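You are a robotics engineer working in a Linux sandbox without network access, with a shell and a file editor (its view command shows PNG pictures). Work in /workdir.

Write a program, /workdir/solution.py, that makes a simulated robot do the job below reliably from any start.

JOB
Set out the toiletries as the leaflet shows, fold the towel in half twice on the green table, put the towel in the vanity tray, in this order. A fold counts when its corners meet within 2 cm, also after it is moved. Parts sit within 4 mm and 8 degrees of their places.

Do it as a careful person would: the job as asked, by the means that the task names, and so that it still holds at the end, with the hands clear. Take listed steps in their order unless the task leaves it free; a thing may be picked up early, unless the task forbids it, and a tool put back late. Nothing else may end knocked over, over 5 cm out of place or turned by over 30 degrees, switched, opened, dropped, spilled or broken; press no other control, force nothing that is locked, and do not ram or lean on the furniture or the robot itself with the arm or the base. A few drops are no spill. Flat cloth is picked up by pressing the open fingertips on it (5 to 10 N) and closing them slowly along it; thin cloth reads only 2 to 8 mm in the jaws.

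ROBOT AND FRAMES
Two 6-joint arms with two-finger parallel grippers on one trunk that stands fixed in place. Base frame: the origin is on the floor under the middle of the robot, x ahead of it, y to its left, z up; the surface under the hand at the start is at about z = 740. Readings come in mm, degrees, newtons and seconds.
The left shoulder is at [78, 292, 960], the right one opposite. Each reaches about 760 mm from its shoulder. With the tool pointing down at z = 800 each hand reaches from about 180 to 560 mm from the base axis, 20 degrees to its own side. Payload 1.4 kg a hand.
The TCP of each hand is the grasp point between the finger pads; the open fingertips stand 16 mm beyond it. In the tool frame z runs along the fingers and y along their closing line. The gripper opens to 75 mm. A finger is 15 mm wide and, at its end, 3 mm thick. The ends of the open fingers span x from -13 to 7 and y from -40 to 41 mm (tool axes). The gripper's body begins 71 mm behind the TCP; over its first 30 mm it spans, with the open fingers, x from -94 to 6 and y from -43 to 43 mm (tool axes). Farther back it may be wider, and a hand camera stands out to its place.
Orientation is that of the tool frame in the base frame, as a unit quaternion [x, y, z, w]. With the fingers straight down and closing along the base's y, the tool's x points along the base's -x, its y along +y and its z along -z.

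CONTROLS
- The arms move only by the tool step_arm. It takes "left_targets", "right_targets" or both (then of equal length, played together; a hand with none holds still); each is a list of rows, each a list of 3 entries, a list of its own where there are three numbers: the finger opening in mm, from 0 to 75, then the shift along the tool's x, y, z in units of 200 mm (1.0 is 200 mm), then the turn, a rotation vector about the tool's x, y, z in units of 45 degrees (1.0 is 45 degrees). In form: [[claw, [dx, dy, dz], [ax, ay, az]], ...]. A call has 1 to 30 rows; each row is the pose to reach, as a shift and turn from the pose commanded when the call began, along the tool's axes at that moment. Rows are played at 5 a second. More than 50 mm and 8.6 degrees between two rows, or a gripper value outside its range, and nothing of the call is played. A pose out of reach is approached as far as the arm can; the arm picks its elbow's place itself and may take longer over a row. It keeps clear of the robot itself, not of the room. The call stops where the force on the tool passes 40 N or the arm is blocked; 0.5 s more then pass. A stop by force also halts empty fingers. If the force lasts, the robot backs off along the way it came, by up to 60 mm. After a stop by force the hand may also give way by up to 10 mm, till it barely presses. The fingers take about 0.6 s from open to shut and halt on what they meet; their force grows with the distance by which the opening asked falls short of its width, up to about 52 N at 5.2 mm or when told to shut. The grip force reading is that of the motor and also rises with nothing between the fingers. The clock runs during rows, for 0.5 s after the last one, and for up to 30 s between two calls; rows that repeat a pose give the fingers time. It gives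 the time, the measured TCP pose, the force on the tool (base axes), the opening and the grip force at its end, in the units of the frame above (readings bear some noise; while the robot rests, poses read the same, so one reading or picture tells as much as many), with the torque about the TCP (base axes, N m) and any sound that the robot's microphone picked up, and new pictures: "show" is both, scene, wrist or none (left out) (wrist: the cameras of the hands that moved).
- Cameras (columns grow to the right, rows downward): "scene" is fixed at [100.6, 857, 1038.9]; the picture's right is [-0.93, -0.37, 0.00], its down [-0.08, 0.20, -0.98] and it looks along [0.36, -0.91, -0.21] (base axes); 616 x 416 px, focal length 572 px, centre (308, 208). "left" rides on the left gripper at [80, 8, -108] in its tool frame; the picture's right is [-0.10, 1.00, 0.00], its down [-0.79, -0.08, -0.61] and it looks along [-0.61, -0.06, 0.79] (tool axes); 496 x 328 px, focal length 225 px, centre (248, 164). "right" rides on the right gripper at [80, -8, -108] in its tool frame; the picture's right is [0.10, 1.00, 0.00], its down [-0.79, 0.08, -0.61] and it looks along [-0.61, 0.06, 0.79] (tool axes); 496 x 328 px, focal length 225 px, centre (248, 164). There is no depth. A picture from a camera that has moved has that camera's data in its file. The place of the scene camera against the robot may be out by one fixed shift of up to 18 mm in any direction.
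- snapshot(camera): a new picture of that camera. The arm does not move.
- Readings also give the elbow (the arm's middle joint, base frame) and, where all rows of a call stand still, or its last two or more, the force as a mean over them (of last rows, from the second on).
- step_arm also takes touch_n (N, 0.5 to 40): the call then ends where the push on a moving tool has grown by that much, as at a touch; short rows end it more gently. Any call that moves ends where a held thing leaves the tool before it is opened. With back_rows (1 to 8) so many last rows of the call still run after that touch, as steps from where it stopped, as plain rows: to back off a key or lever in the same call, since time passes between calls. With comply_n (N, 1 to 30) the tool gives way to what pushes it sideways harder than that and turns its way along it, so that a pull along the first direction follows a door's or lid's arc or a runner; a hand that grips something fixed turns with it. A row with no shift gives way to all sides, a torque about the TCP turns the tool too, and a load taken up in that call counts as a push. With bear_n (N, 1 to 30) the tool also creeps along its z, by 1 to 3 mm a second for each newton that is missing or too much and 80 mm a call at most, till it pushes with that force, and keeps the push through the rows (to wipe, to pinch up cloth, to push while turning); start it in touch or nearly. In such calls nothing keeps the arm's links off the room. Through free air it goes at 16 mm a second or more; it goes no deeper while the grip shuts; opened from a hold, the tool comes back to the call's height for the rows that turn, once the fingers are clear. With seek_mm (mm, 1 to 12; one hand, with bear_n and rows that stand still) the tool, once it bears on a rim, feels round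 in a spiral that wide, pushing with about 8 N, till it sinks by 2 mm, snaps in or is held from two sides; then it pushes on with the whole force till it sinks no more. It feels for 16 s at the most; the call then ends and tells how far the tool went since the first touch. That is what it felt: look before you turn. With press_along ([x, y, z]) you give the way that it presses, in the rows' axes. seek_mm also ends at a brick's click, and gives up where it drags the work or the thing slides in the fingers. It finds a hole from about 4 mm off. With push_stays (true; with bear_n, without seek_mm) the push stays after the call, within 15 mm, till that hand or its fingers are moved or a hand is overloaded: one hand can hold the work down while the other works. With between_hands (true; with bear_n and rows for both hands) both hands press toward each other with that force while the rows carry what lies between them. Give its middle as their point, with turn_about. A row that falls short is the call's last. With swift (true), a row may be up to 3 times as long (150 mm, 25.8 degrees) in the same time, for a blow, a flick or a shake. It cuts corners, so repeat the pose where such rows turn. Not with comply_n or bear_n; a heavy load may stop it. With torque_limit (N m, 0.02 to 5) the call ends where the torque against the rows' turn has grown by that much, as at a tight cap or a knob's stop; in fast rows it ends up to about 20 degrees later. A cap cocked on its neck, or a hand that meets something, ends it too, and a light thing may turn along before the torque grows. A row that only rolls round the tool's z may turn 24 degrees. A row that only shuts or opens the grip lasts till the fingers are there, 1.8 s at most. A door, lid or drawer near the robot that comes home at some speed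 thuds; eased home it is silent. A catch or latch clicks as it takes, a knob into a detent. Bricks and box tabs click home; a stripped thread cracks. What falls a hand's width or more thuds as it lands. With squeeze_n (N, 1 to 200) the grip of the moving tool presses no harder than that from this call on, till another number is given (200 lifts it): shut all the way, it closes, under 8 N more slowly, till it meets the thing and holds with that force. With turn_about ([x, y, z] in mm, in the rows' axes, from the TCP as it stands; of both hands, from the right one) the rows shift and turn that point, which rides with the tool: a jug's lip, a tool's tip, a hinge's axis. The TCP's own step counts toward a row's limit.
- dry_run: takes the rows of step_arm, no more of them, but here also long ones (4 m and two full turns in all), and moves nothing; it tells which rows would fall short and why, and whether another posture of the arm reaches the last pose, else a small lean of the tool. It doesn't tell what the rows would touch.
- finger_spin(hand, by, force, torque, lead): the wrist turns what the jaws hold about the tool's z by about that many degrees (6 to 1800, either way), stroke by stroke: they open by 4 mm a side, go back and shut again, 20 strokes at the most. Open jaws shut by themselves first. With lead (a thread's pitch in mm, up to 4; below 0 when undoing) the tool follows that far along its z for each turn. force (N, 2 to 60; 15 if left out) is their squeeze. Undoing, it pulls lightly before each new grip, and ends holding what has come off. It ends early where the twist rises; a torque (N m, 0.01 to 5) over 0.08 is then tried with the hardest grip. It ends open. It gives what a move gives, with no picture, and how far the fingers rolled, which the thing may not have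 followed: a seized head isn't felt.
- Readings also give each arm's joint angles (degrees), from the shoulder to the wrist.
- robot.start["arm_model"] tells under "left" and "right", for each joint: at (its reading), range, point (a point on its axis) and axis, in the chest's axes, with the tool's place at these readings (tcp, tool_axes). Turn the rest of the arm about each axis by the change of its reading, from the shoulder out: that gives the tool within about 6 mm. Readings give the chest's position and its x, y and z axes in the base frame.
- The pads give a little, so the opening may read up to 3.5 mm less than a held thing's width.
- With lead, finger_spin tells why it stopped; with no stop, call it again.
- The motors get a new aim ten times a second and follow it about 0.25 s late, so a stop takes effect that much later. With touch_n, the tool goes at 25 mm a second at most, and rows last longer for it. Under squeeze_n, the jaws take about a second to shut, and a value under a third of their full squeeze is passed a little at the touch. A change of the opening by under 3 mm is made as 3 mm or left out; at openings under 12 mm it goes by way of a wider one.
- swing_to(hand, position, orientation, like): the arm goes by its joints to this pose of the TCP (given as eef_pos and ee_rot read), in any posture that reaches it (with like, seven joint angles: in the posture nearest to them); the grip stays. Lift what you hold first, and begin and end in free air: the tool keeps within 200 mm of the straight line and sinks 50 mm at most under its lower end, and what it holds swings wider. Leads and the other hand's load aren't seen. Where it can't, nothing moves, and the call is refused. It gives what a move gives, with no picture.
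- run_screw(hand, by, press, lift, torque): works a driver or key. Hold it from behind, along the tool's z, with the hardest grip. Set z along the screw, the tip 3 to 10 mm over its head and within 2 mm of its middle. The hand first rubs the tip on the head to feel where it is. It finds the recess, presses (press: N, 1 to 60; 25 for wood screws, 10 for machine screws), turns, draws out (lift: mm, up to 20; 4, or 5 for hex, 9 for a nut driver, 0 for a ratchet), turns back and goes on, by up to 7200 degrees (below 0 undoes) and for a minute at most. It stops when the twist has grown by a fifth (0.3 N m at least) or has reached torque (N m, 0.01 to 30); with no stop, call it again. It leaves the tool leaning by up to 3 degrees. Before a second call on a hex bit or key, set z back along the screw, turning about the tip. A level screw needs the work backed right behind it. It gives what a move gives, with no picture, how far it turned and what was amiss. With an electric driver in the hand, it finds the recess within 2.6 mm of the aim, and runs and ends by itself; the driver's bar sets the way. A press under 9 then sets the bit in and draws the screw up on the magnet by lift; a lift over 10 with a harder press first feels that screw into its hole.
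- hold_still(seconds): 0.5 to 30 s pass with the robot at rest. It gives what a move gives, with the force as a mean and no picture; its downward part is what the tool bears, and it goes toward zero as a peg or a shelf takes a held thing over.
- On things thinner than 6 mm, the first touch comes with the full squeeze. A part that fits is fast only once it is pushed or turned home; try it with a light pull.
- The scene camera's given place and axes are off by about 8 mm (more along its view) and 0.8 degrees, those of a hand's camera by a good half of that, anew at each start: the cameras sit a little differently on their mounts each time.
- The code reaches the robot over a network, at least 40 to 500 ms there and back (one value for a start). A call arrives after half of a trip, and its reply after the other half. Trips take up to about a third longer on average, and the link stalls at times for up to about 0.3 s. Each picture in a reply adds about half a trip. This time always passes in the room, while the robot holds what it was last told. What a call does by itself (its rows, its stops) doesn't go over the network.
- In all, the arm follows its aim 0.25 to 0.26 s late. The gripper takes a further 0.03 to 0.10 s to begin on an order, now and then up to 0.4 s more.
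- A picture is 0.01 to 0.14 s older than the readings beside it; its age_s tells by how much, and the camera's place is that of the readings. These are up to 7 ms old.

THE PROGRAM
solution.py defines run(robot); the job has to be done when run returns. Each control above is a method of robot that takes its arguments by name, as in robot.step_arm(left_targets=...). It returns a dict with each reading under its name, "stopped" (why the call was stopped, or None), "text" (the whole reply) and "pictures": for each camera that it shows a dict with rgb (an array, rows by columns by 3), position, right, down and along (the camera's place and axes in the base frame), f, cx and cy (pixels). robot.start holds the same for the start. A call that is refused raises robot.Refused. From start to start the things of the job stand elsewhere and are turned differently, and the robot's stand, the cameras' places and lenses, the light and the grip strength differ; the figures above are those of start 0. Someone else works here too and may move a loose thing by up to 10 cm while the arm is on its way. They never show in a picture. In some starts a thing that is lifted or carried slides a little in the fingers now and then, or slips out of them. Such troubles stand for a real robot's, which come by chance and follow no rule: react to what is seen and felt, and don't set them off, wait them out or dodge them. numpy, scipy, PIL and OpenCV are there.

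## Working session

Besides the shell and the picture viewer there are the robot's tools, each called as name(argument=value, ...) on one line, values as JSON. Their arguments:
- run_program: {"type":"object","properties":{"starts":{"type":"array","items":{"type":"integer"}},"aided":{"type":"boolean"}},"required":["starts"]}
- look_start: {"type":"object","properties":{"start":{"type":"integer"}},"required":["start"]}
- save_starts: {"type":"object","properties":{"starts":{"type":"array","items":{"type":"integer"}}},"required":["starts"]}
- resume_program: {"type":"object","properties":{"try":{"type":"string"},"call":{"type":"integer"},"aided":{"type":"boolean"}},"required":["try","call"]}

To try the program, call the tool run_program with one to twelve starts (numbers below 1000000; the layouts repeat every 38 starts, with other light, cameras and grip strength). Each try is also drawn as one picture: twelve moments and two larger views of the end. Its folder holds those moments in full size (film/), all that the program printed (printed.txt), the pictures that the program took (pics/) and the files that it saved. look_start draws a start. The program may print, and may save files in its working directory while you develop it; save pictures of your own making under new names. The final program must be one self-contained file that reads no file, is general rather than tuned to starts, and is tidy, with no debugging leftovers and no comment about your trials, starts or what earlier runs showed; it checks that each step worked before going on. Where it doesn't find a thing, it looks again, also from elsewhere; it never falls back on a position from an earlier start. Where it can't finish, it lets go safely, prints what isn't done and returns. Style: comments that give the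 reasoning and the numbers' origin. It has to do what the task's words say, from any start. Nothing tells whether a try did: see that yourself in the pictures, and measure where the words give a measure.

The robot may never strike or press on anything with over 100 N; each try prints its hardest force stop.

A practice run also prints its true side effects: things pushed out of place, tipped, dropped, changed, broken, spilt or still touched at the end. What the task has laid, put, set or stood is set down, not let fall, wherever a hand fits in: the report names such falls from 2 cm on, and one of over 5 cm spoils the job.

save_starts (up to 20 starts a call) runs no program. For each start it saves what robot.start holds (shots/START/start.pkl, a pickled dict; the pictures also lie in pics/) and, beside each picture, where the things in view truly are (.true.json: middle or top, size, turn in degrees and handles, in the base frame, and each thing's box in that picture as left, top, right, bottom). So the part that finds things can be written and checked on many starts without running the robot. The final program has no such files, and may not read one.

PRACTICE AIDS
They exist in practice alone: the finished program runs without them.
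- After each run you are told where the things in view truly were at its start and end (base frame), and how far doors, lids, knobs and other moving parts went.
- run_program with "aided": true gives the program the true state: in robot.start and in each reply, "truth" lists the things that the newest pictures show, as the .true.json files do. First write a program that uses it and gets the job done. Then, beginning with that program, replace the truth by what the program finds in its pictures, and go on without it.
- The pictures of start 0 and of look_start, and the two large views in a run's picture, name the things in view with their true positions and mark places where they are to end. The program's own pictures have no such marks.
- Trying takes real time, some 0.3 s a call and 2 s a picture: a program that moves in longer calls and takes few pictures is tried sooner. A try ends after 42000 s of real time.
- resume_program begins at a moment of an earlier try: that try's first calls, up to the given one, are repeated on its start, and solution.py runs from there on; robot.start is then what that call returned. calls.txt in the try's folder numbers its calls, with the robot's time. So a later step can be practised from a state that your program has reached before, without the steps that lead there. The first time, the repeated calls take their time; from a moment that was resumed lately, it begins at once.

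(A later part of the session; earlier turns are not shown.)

View /tmp/f117.png

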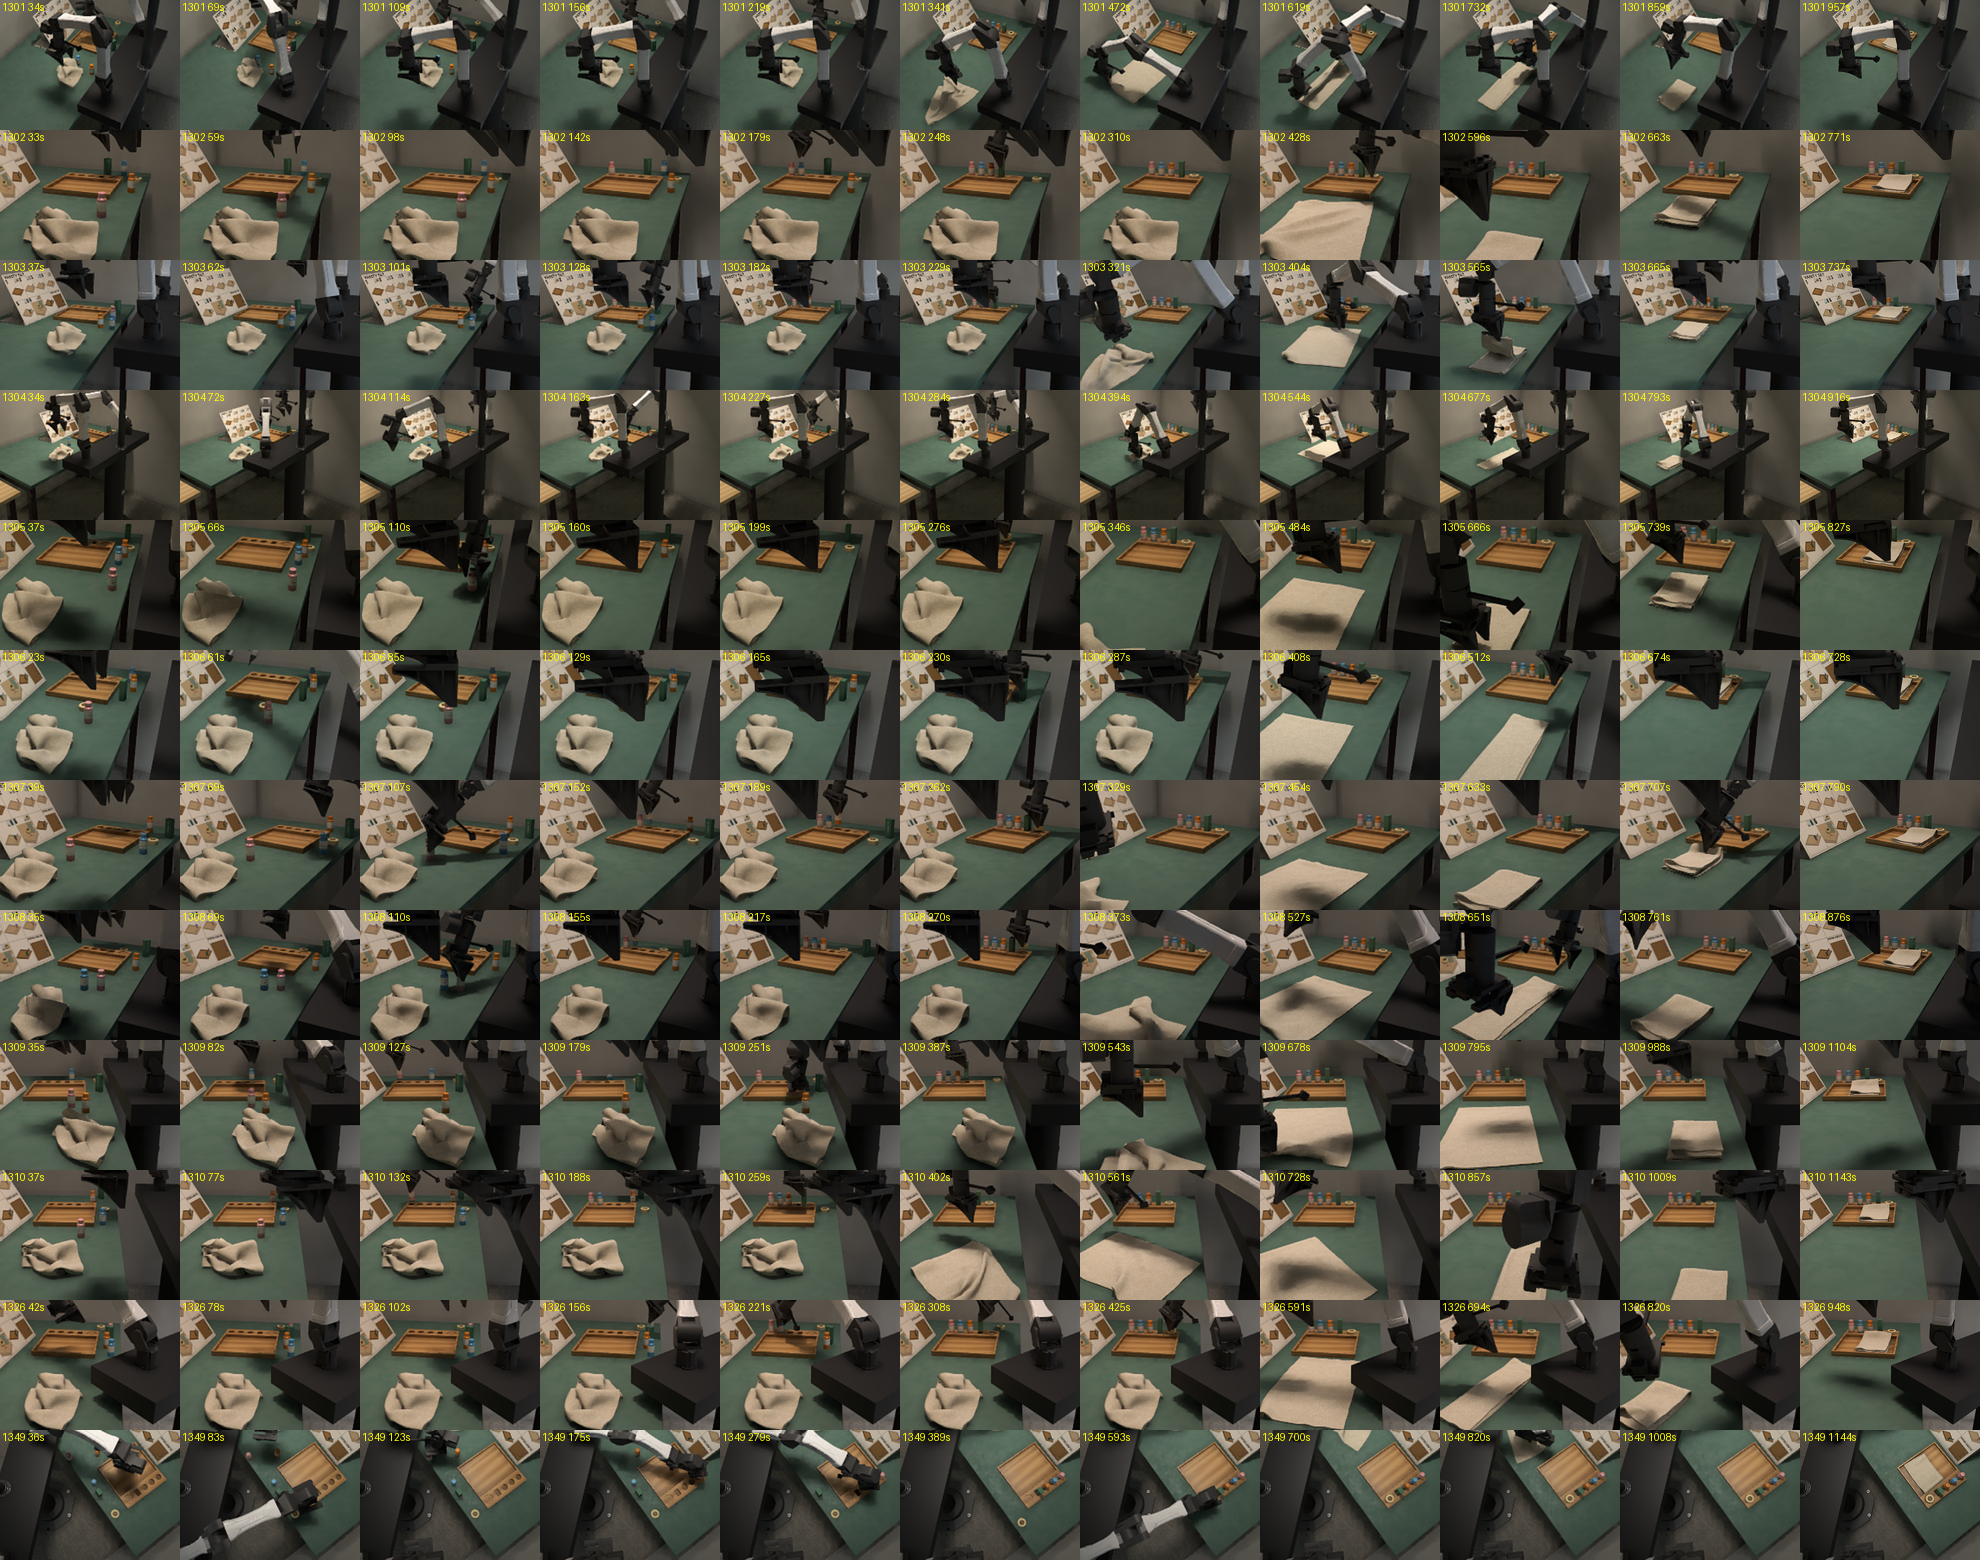

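View /tmp/f116.png

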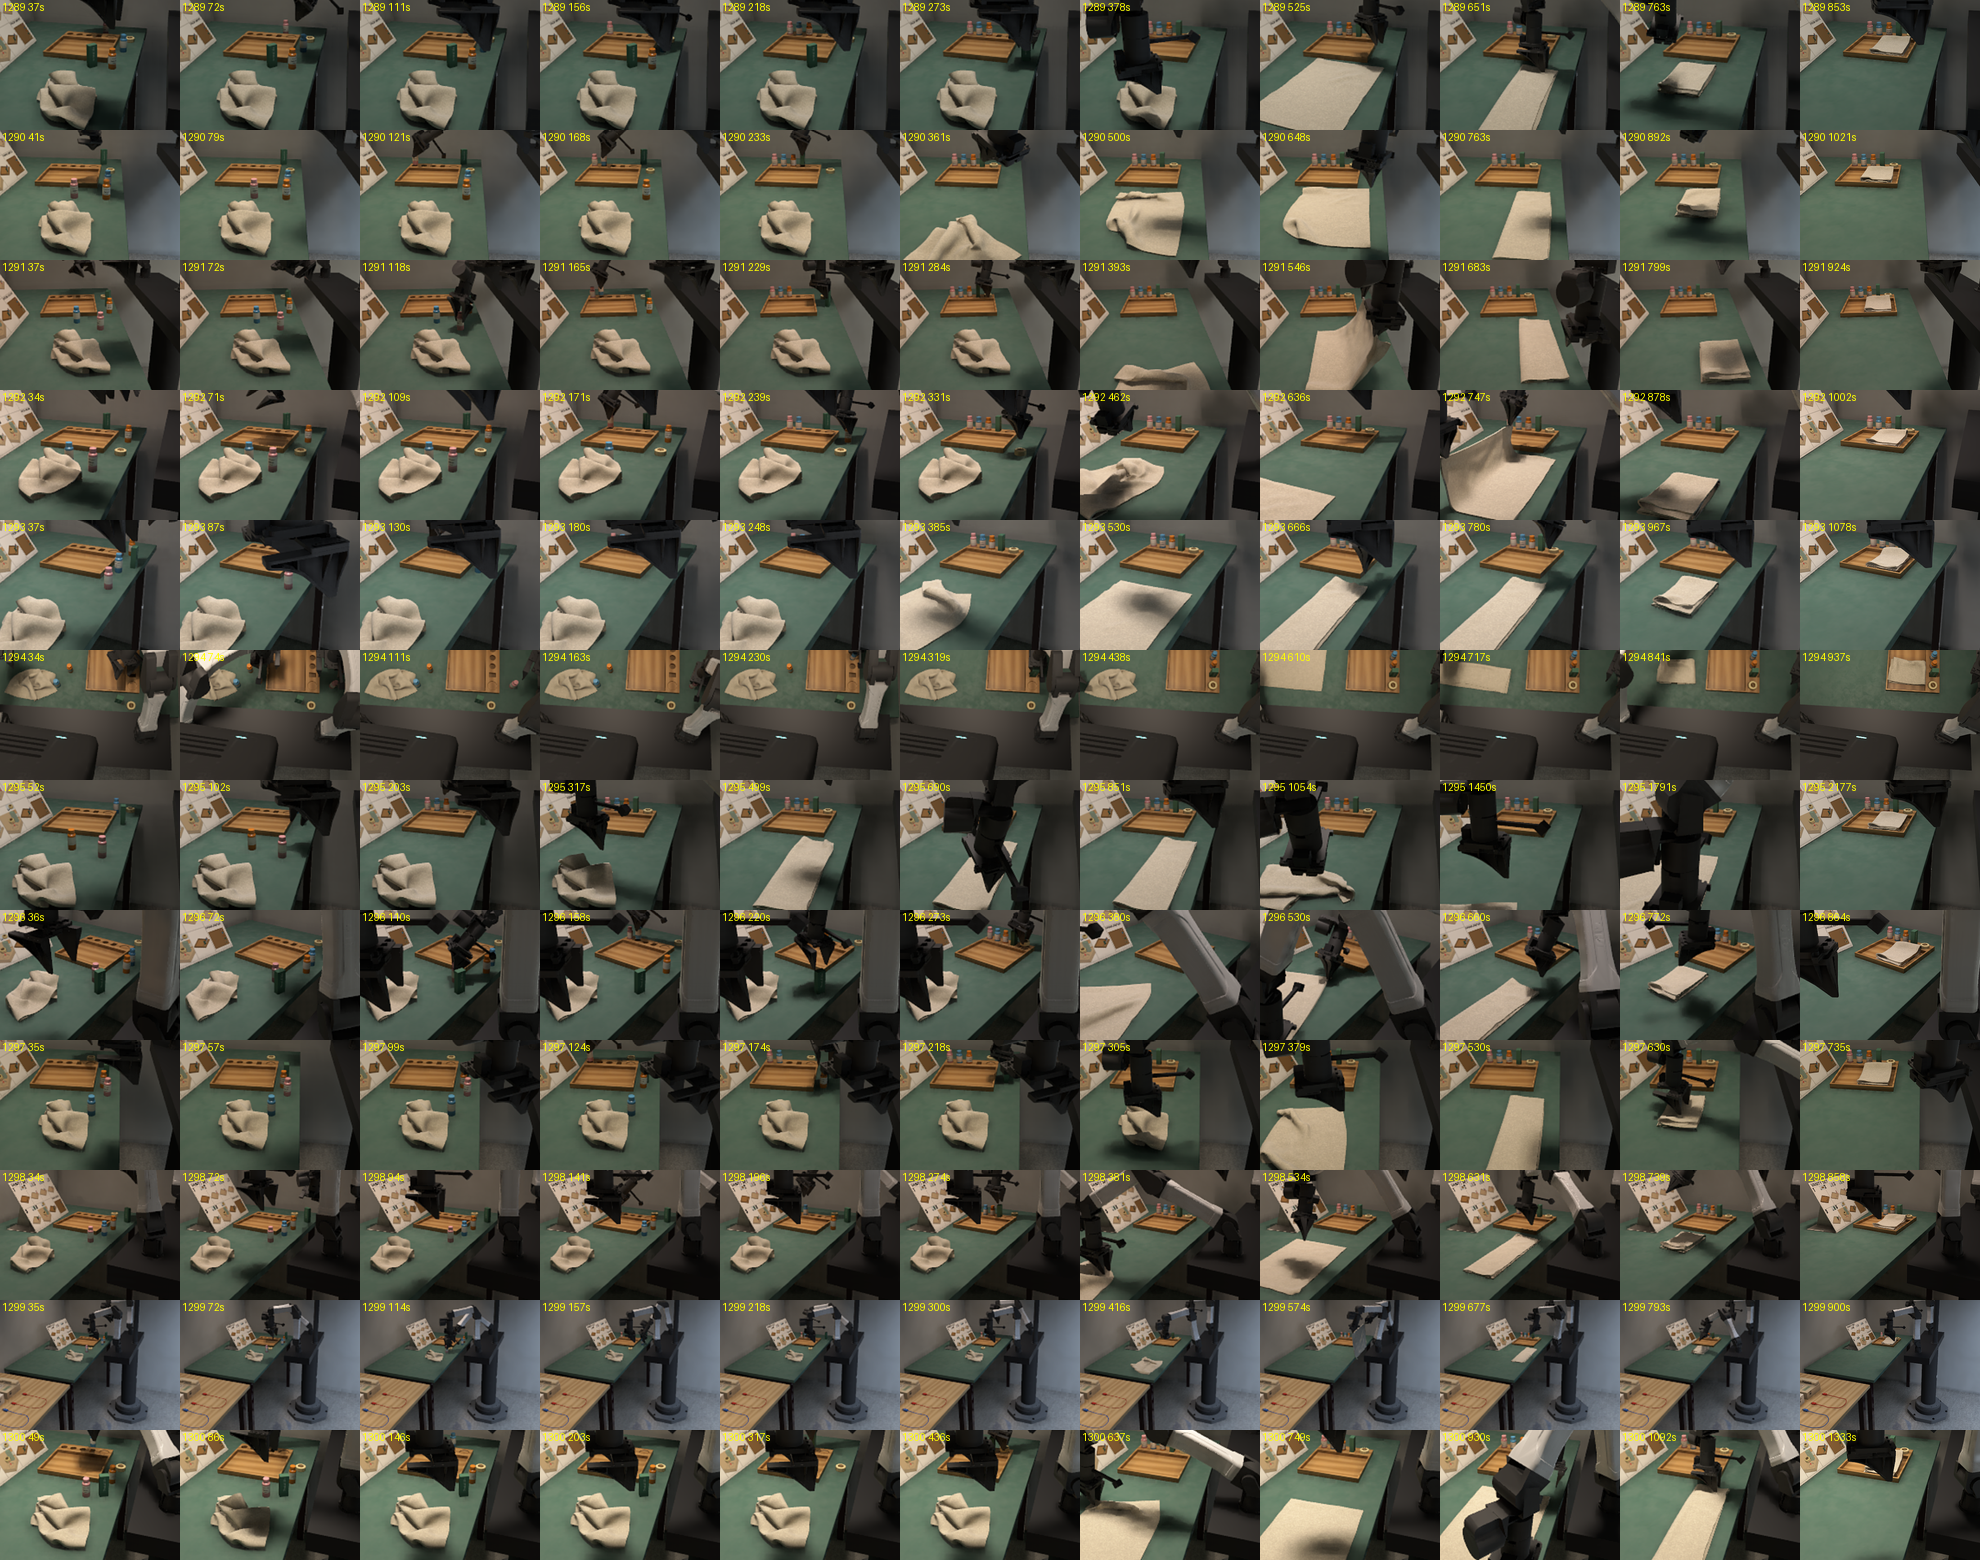

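```bash
cd /workdir && python3 - <<'EOF'
from PIL import Image, ImageDraw
import glob,os
for k,group in enumerate(([('117_start1309',70,330),('116_start1300',70,340),('116_start1294',70,310)],[('117_start1326',70,310),('117_start1349',70,380),('117_start1304',70,290)])):
    L=[]
    for d,a,b in group:
        fs=[f for f in sorted(glob.glob('runs/%s/pics/*.png'%d)) if a<=int(os.path.basename(f).split('_')[0])<=b]
        fs+= [None]*(-len(fs)%13)
        L+=fs
    W=Image.new('RGB',(13*152,len(L)//13*100))
    for i,f in enumerate(L):
        if not f: continue
        im=Image.open(f).convert('RGB').rotate(180).crop((60,80,436,328)).resize((152,100),Image.LANCZOS)
        ImageDraw.Draw(im).text((2,1),f.split('/')[1][-4:]+' '+os.path.basename(f)[:5],fill=(255,255,0))
        W.paste(im,(i%13*152,i//13*100))
    W.save('/tmp/w%d.png'%k); print(W.size)
EOF
```

```text
(1976, 1000)
(1976, 1000)
```

View /tmp/w0.png

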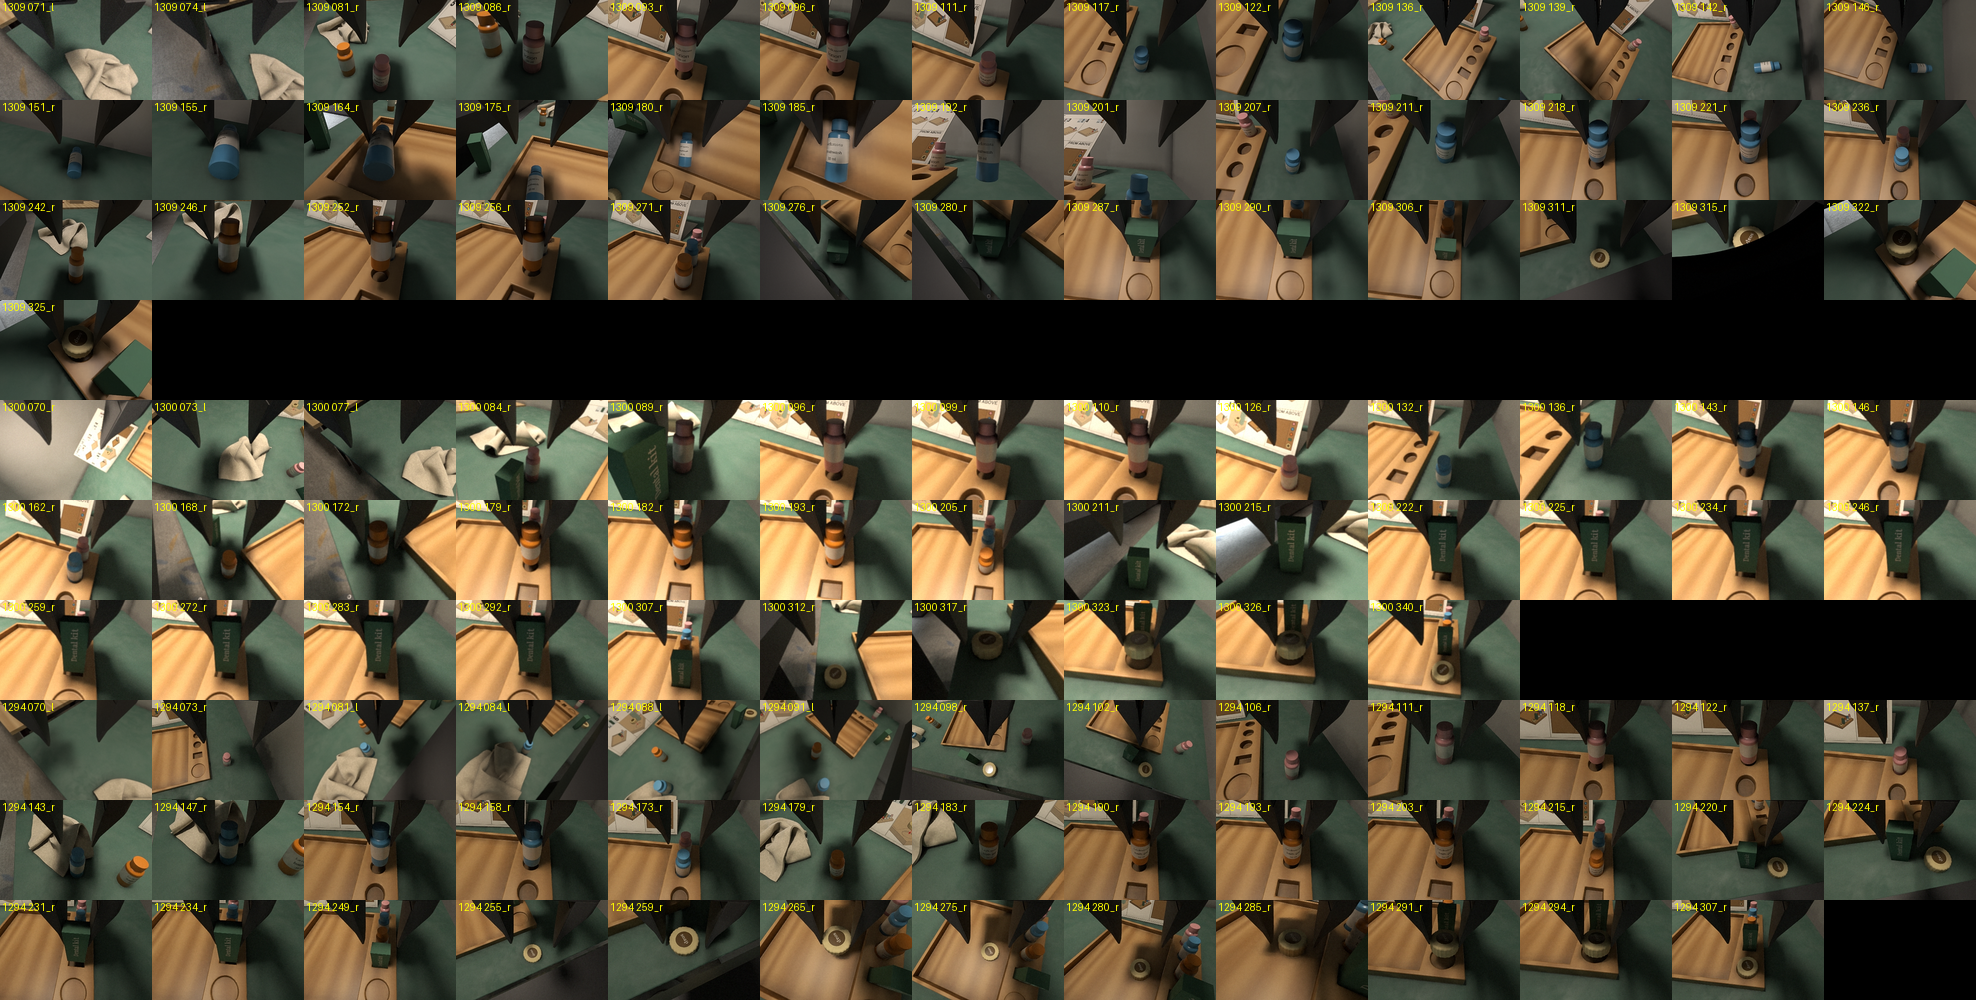

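View /tmp/w1.png

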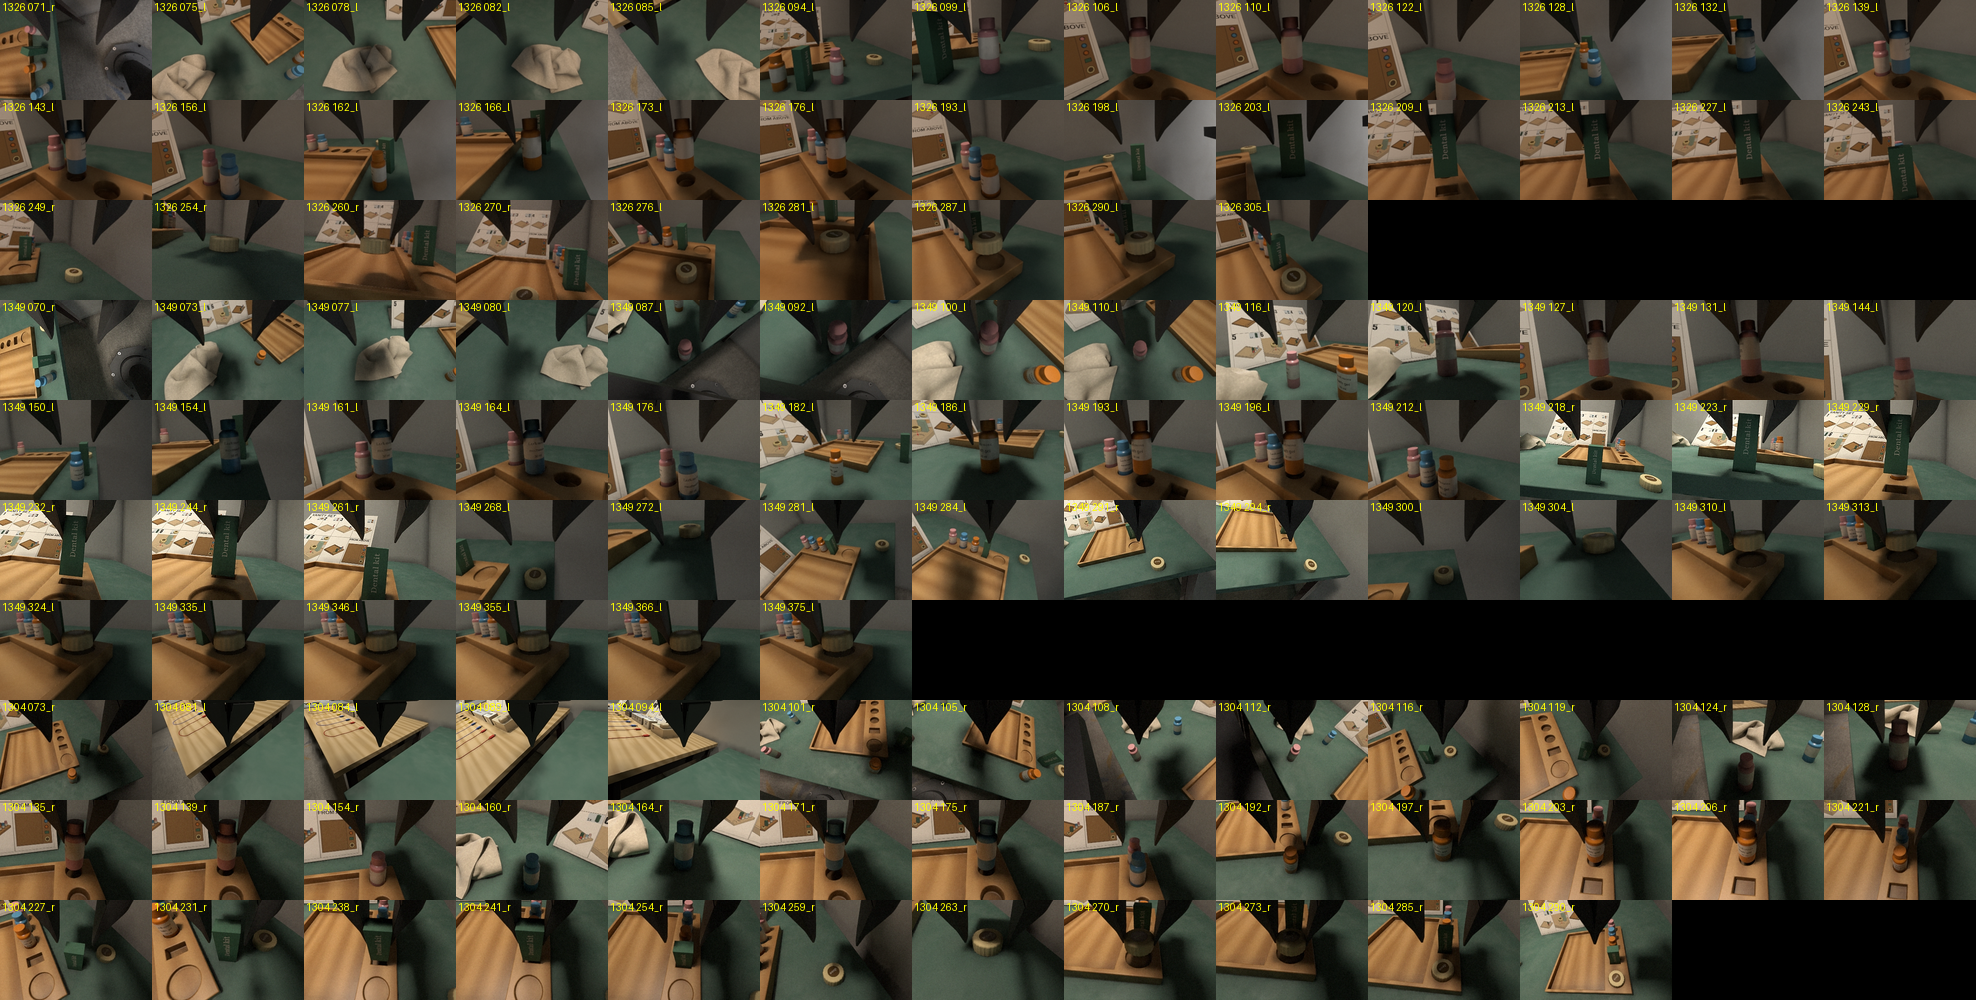

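```bash
cd /workdir && python3 - <<'EOF'
from PIL import Image, ImageDraw
import glob,os
done={'1309','1300','1294','1326','1349','1304'}
ds=[d for d in sorted(glob.glob('runs/11[67]_start*')) if d[-4:] not in done]
for k in range(3):
    L=[]
    for d in ds[6*k:6*k+6]:
        fs=sorted(glob.glob(d+'/pics/*.png'),key=lambda f:int(os.path.basename(f).split('_')[0]))
        fs=[f for f in fs if int(os.path.basename(f).split('_')[0])>=68][:42]
        L+=fs
    W=Image.new('RGB',(14*141,len(L)//14*88))
    for i,f in enumerate(L):
        im=Image.open(f).convert('RGB').rotate(180).crop((60,90,436,328)).resize((141,88),Image.LANCZOS)
        ImageDraw.Draw(im).text((2,1),f.split('/')[1][-4:]+' '+os.path.basename(f)[:5],fill=(255,255,0))
        W.paste(im,(i%14*141,i//14*88))
    W.save('/tmp/w%d.png'%k); print(W.size)
EOF
```

```text
(1974, 1584)
(1974, 1584)
(1974, 1584)
```

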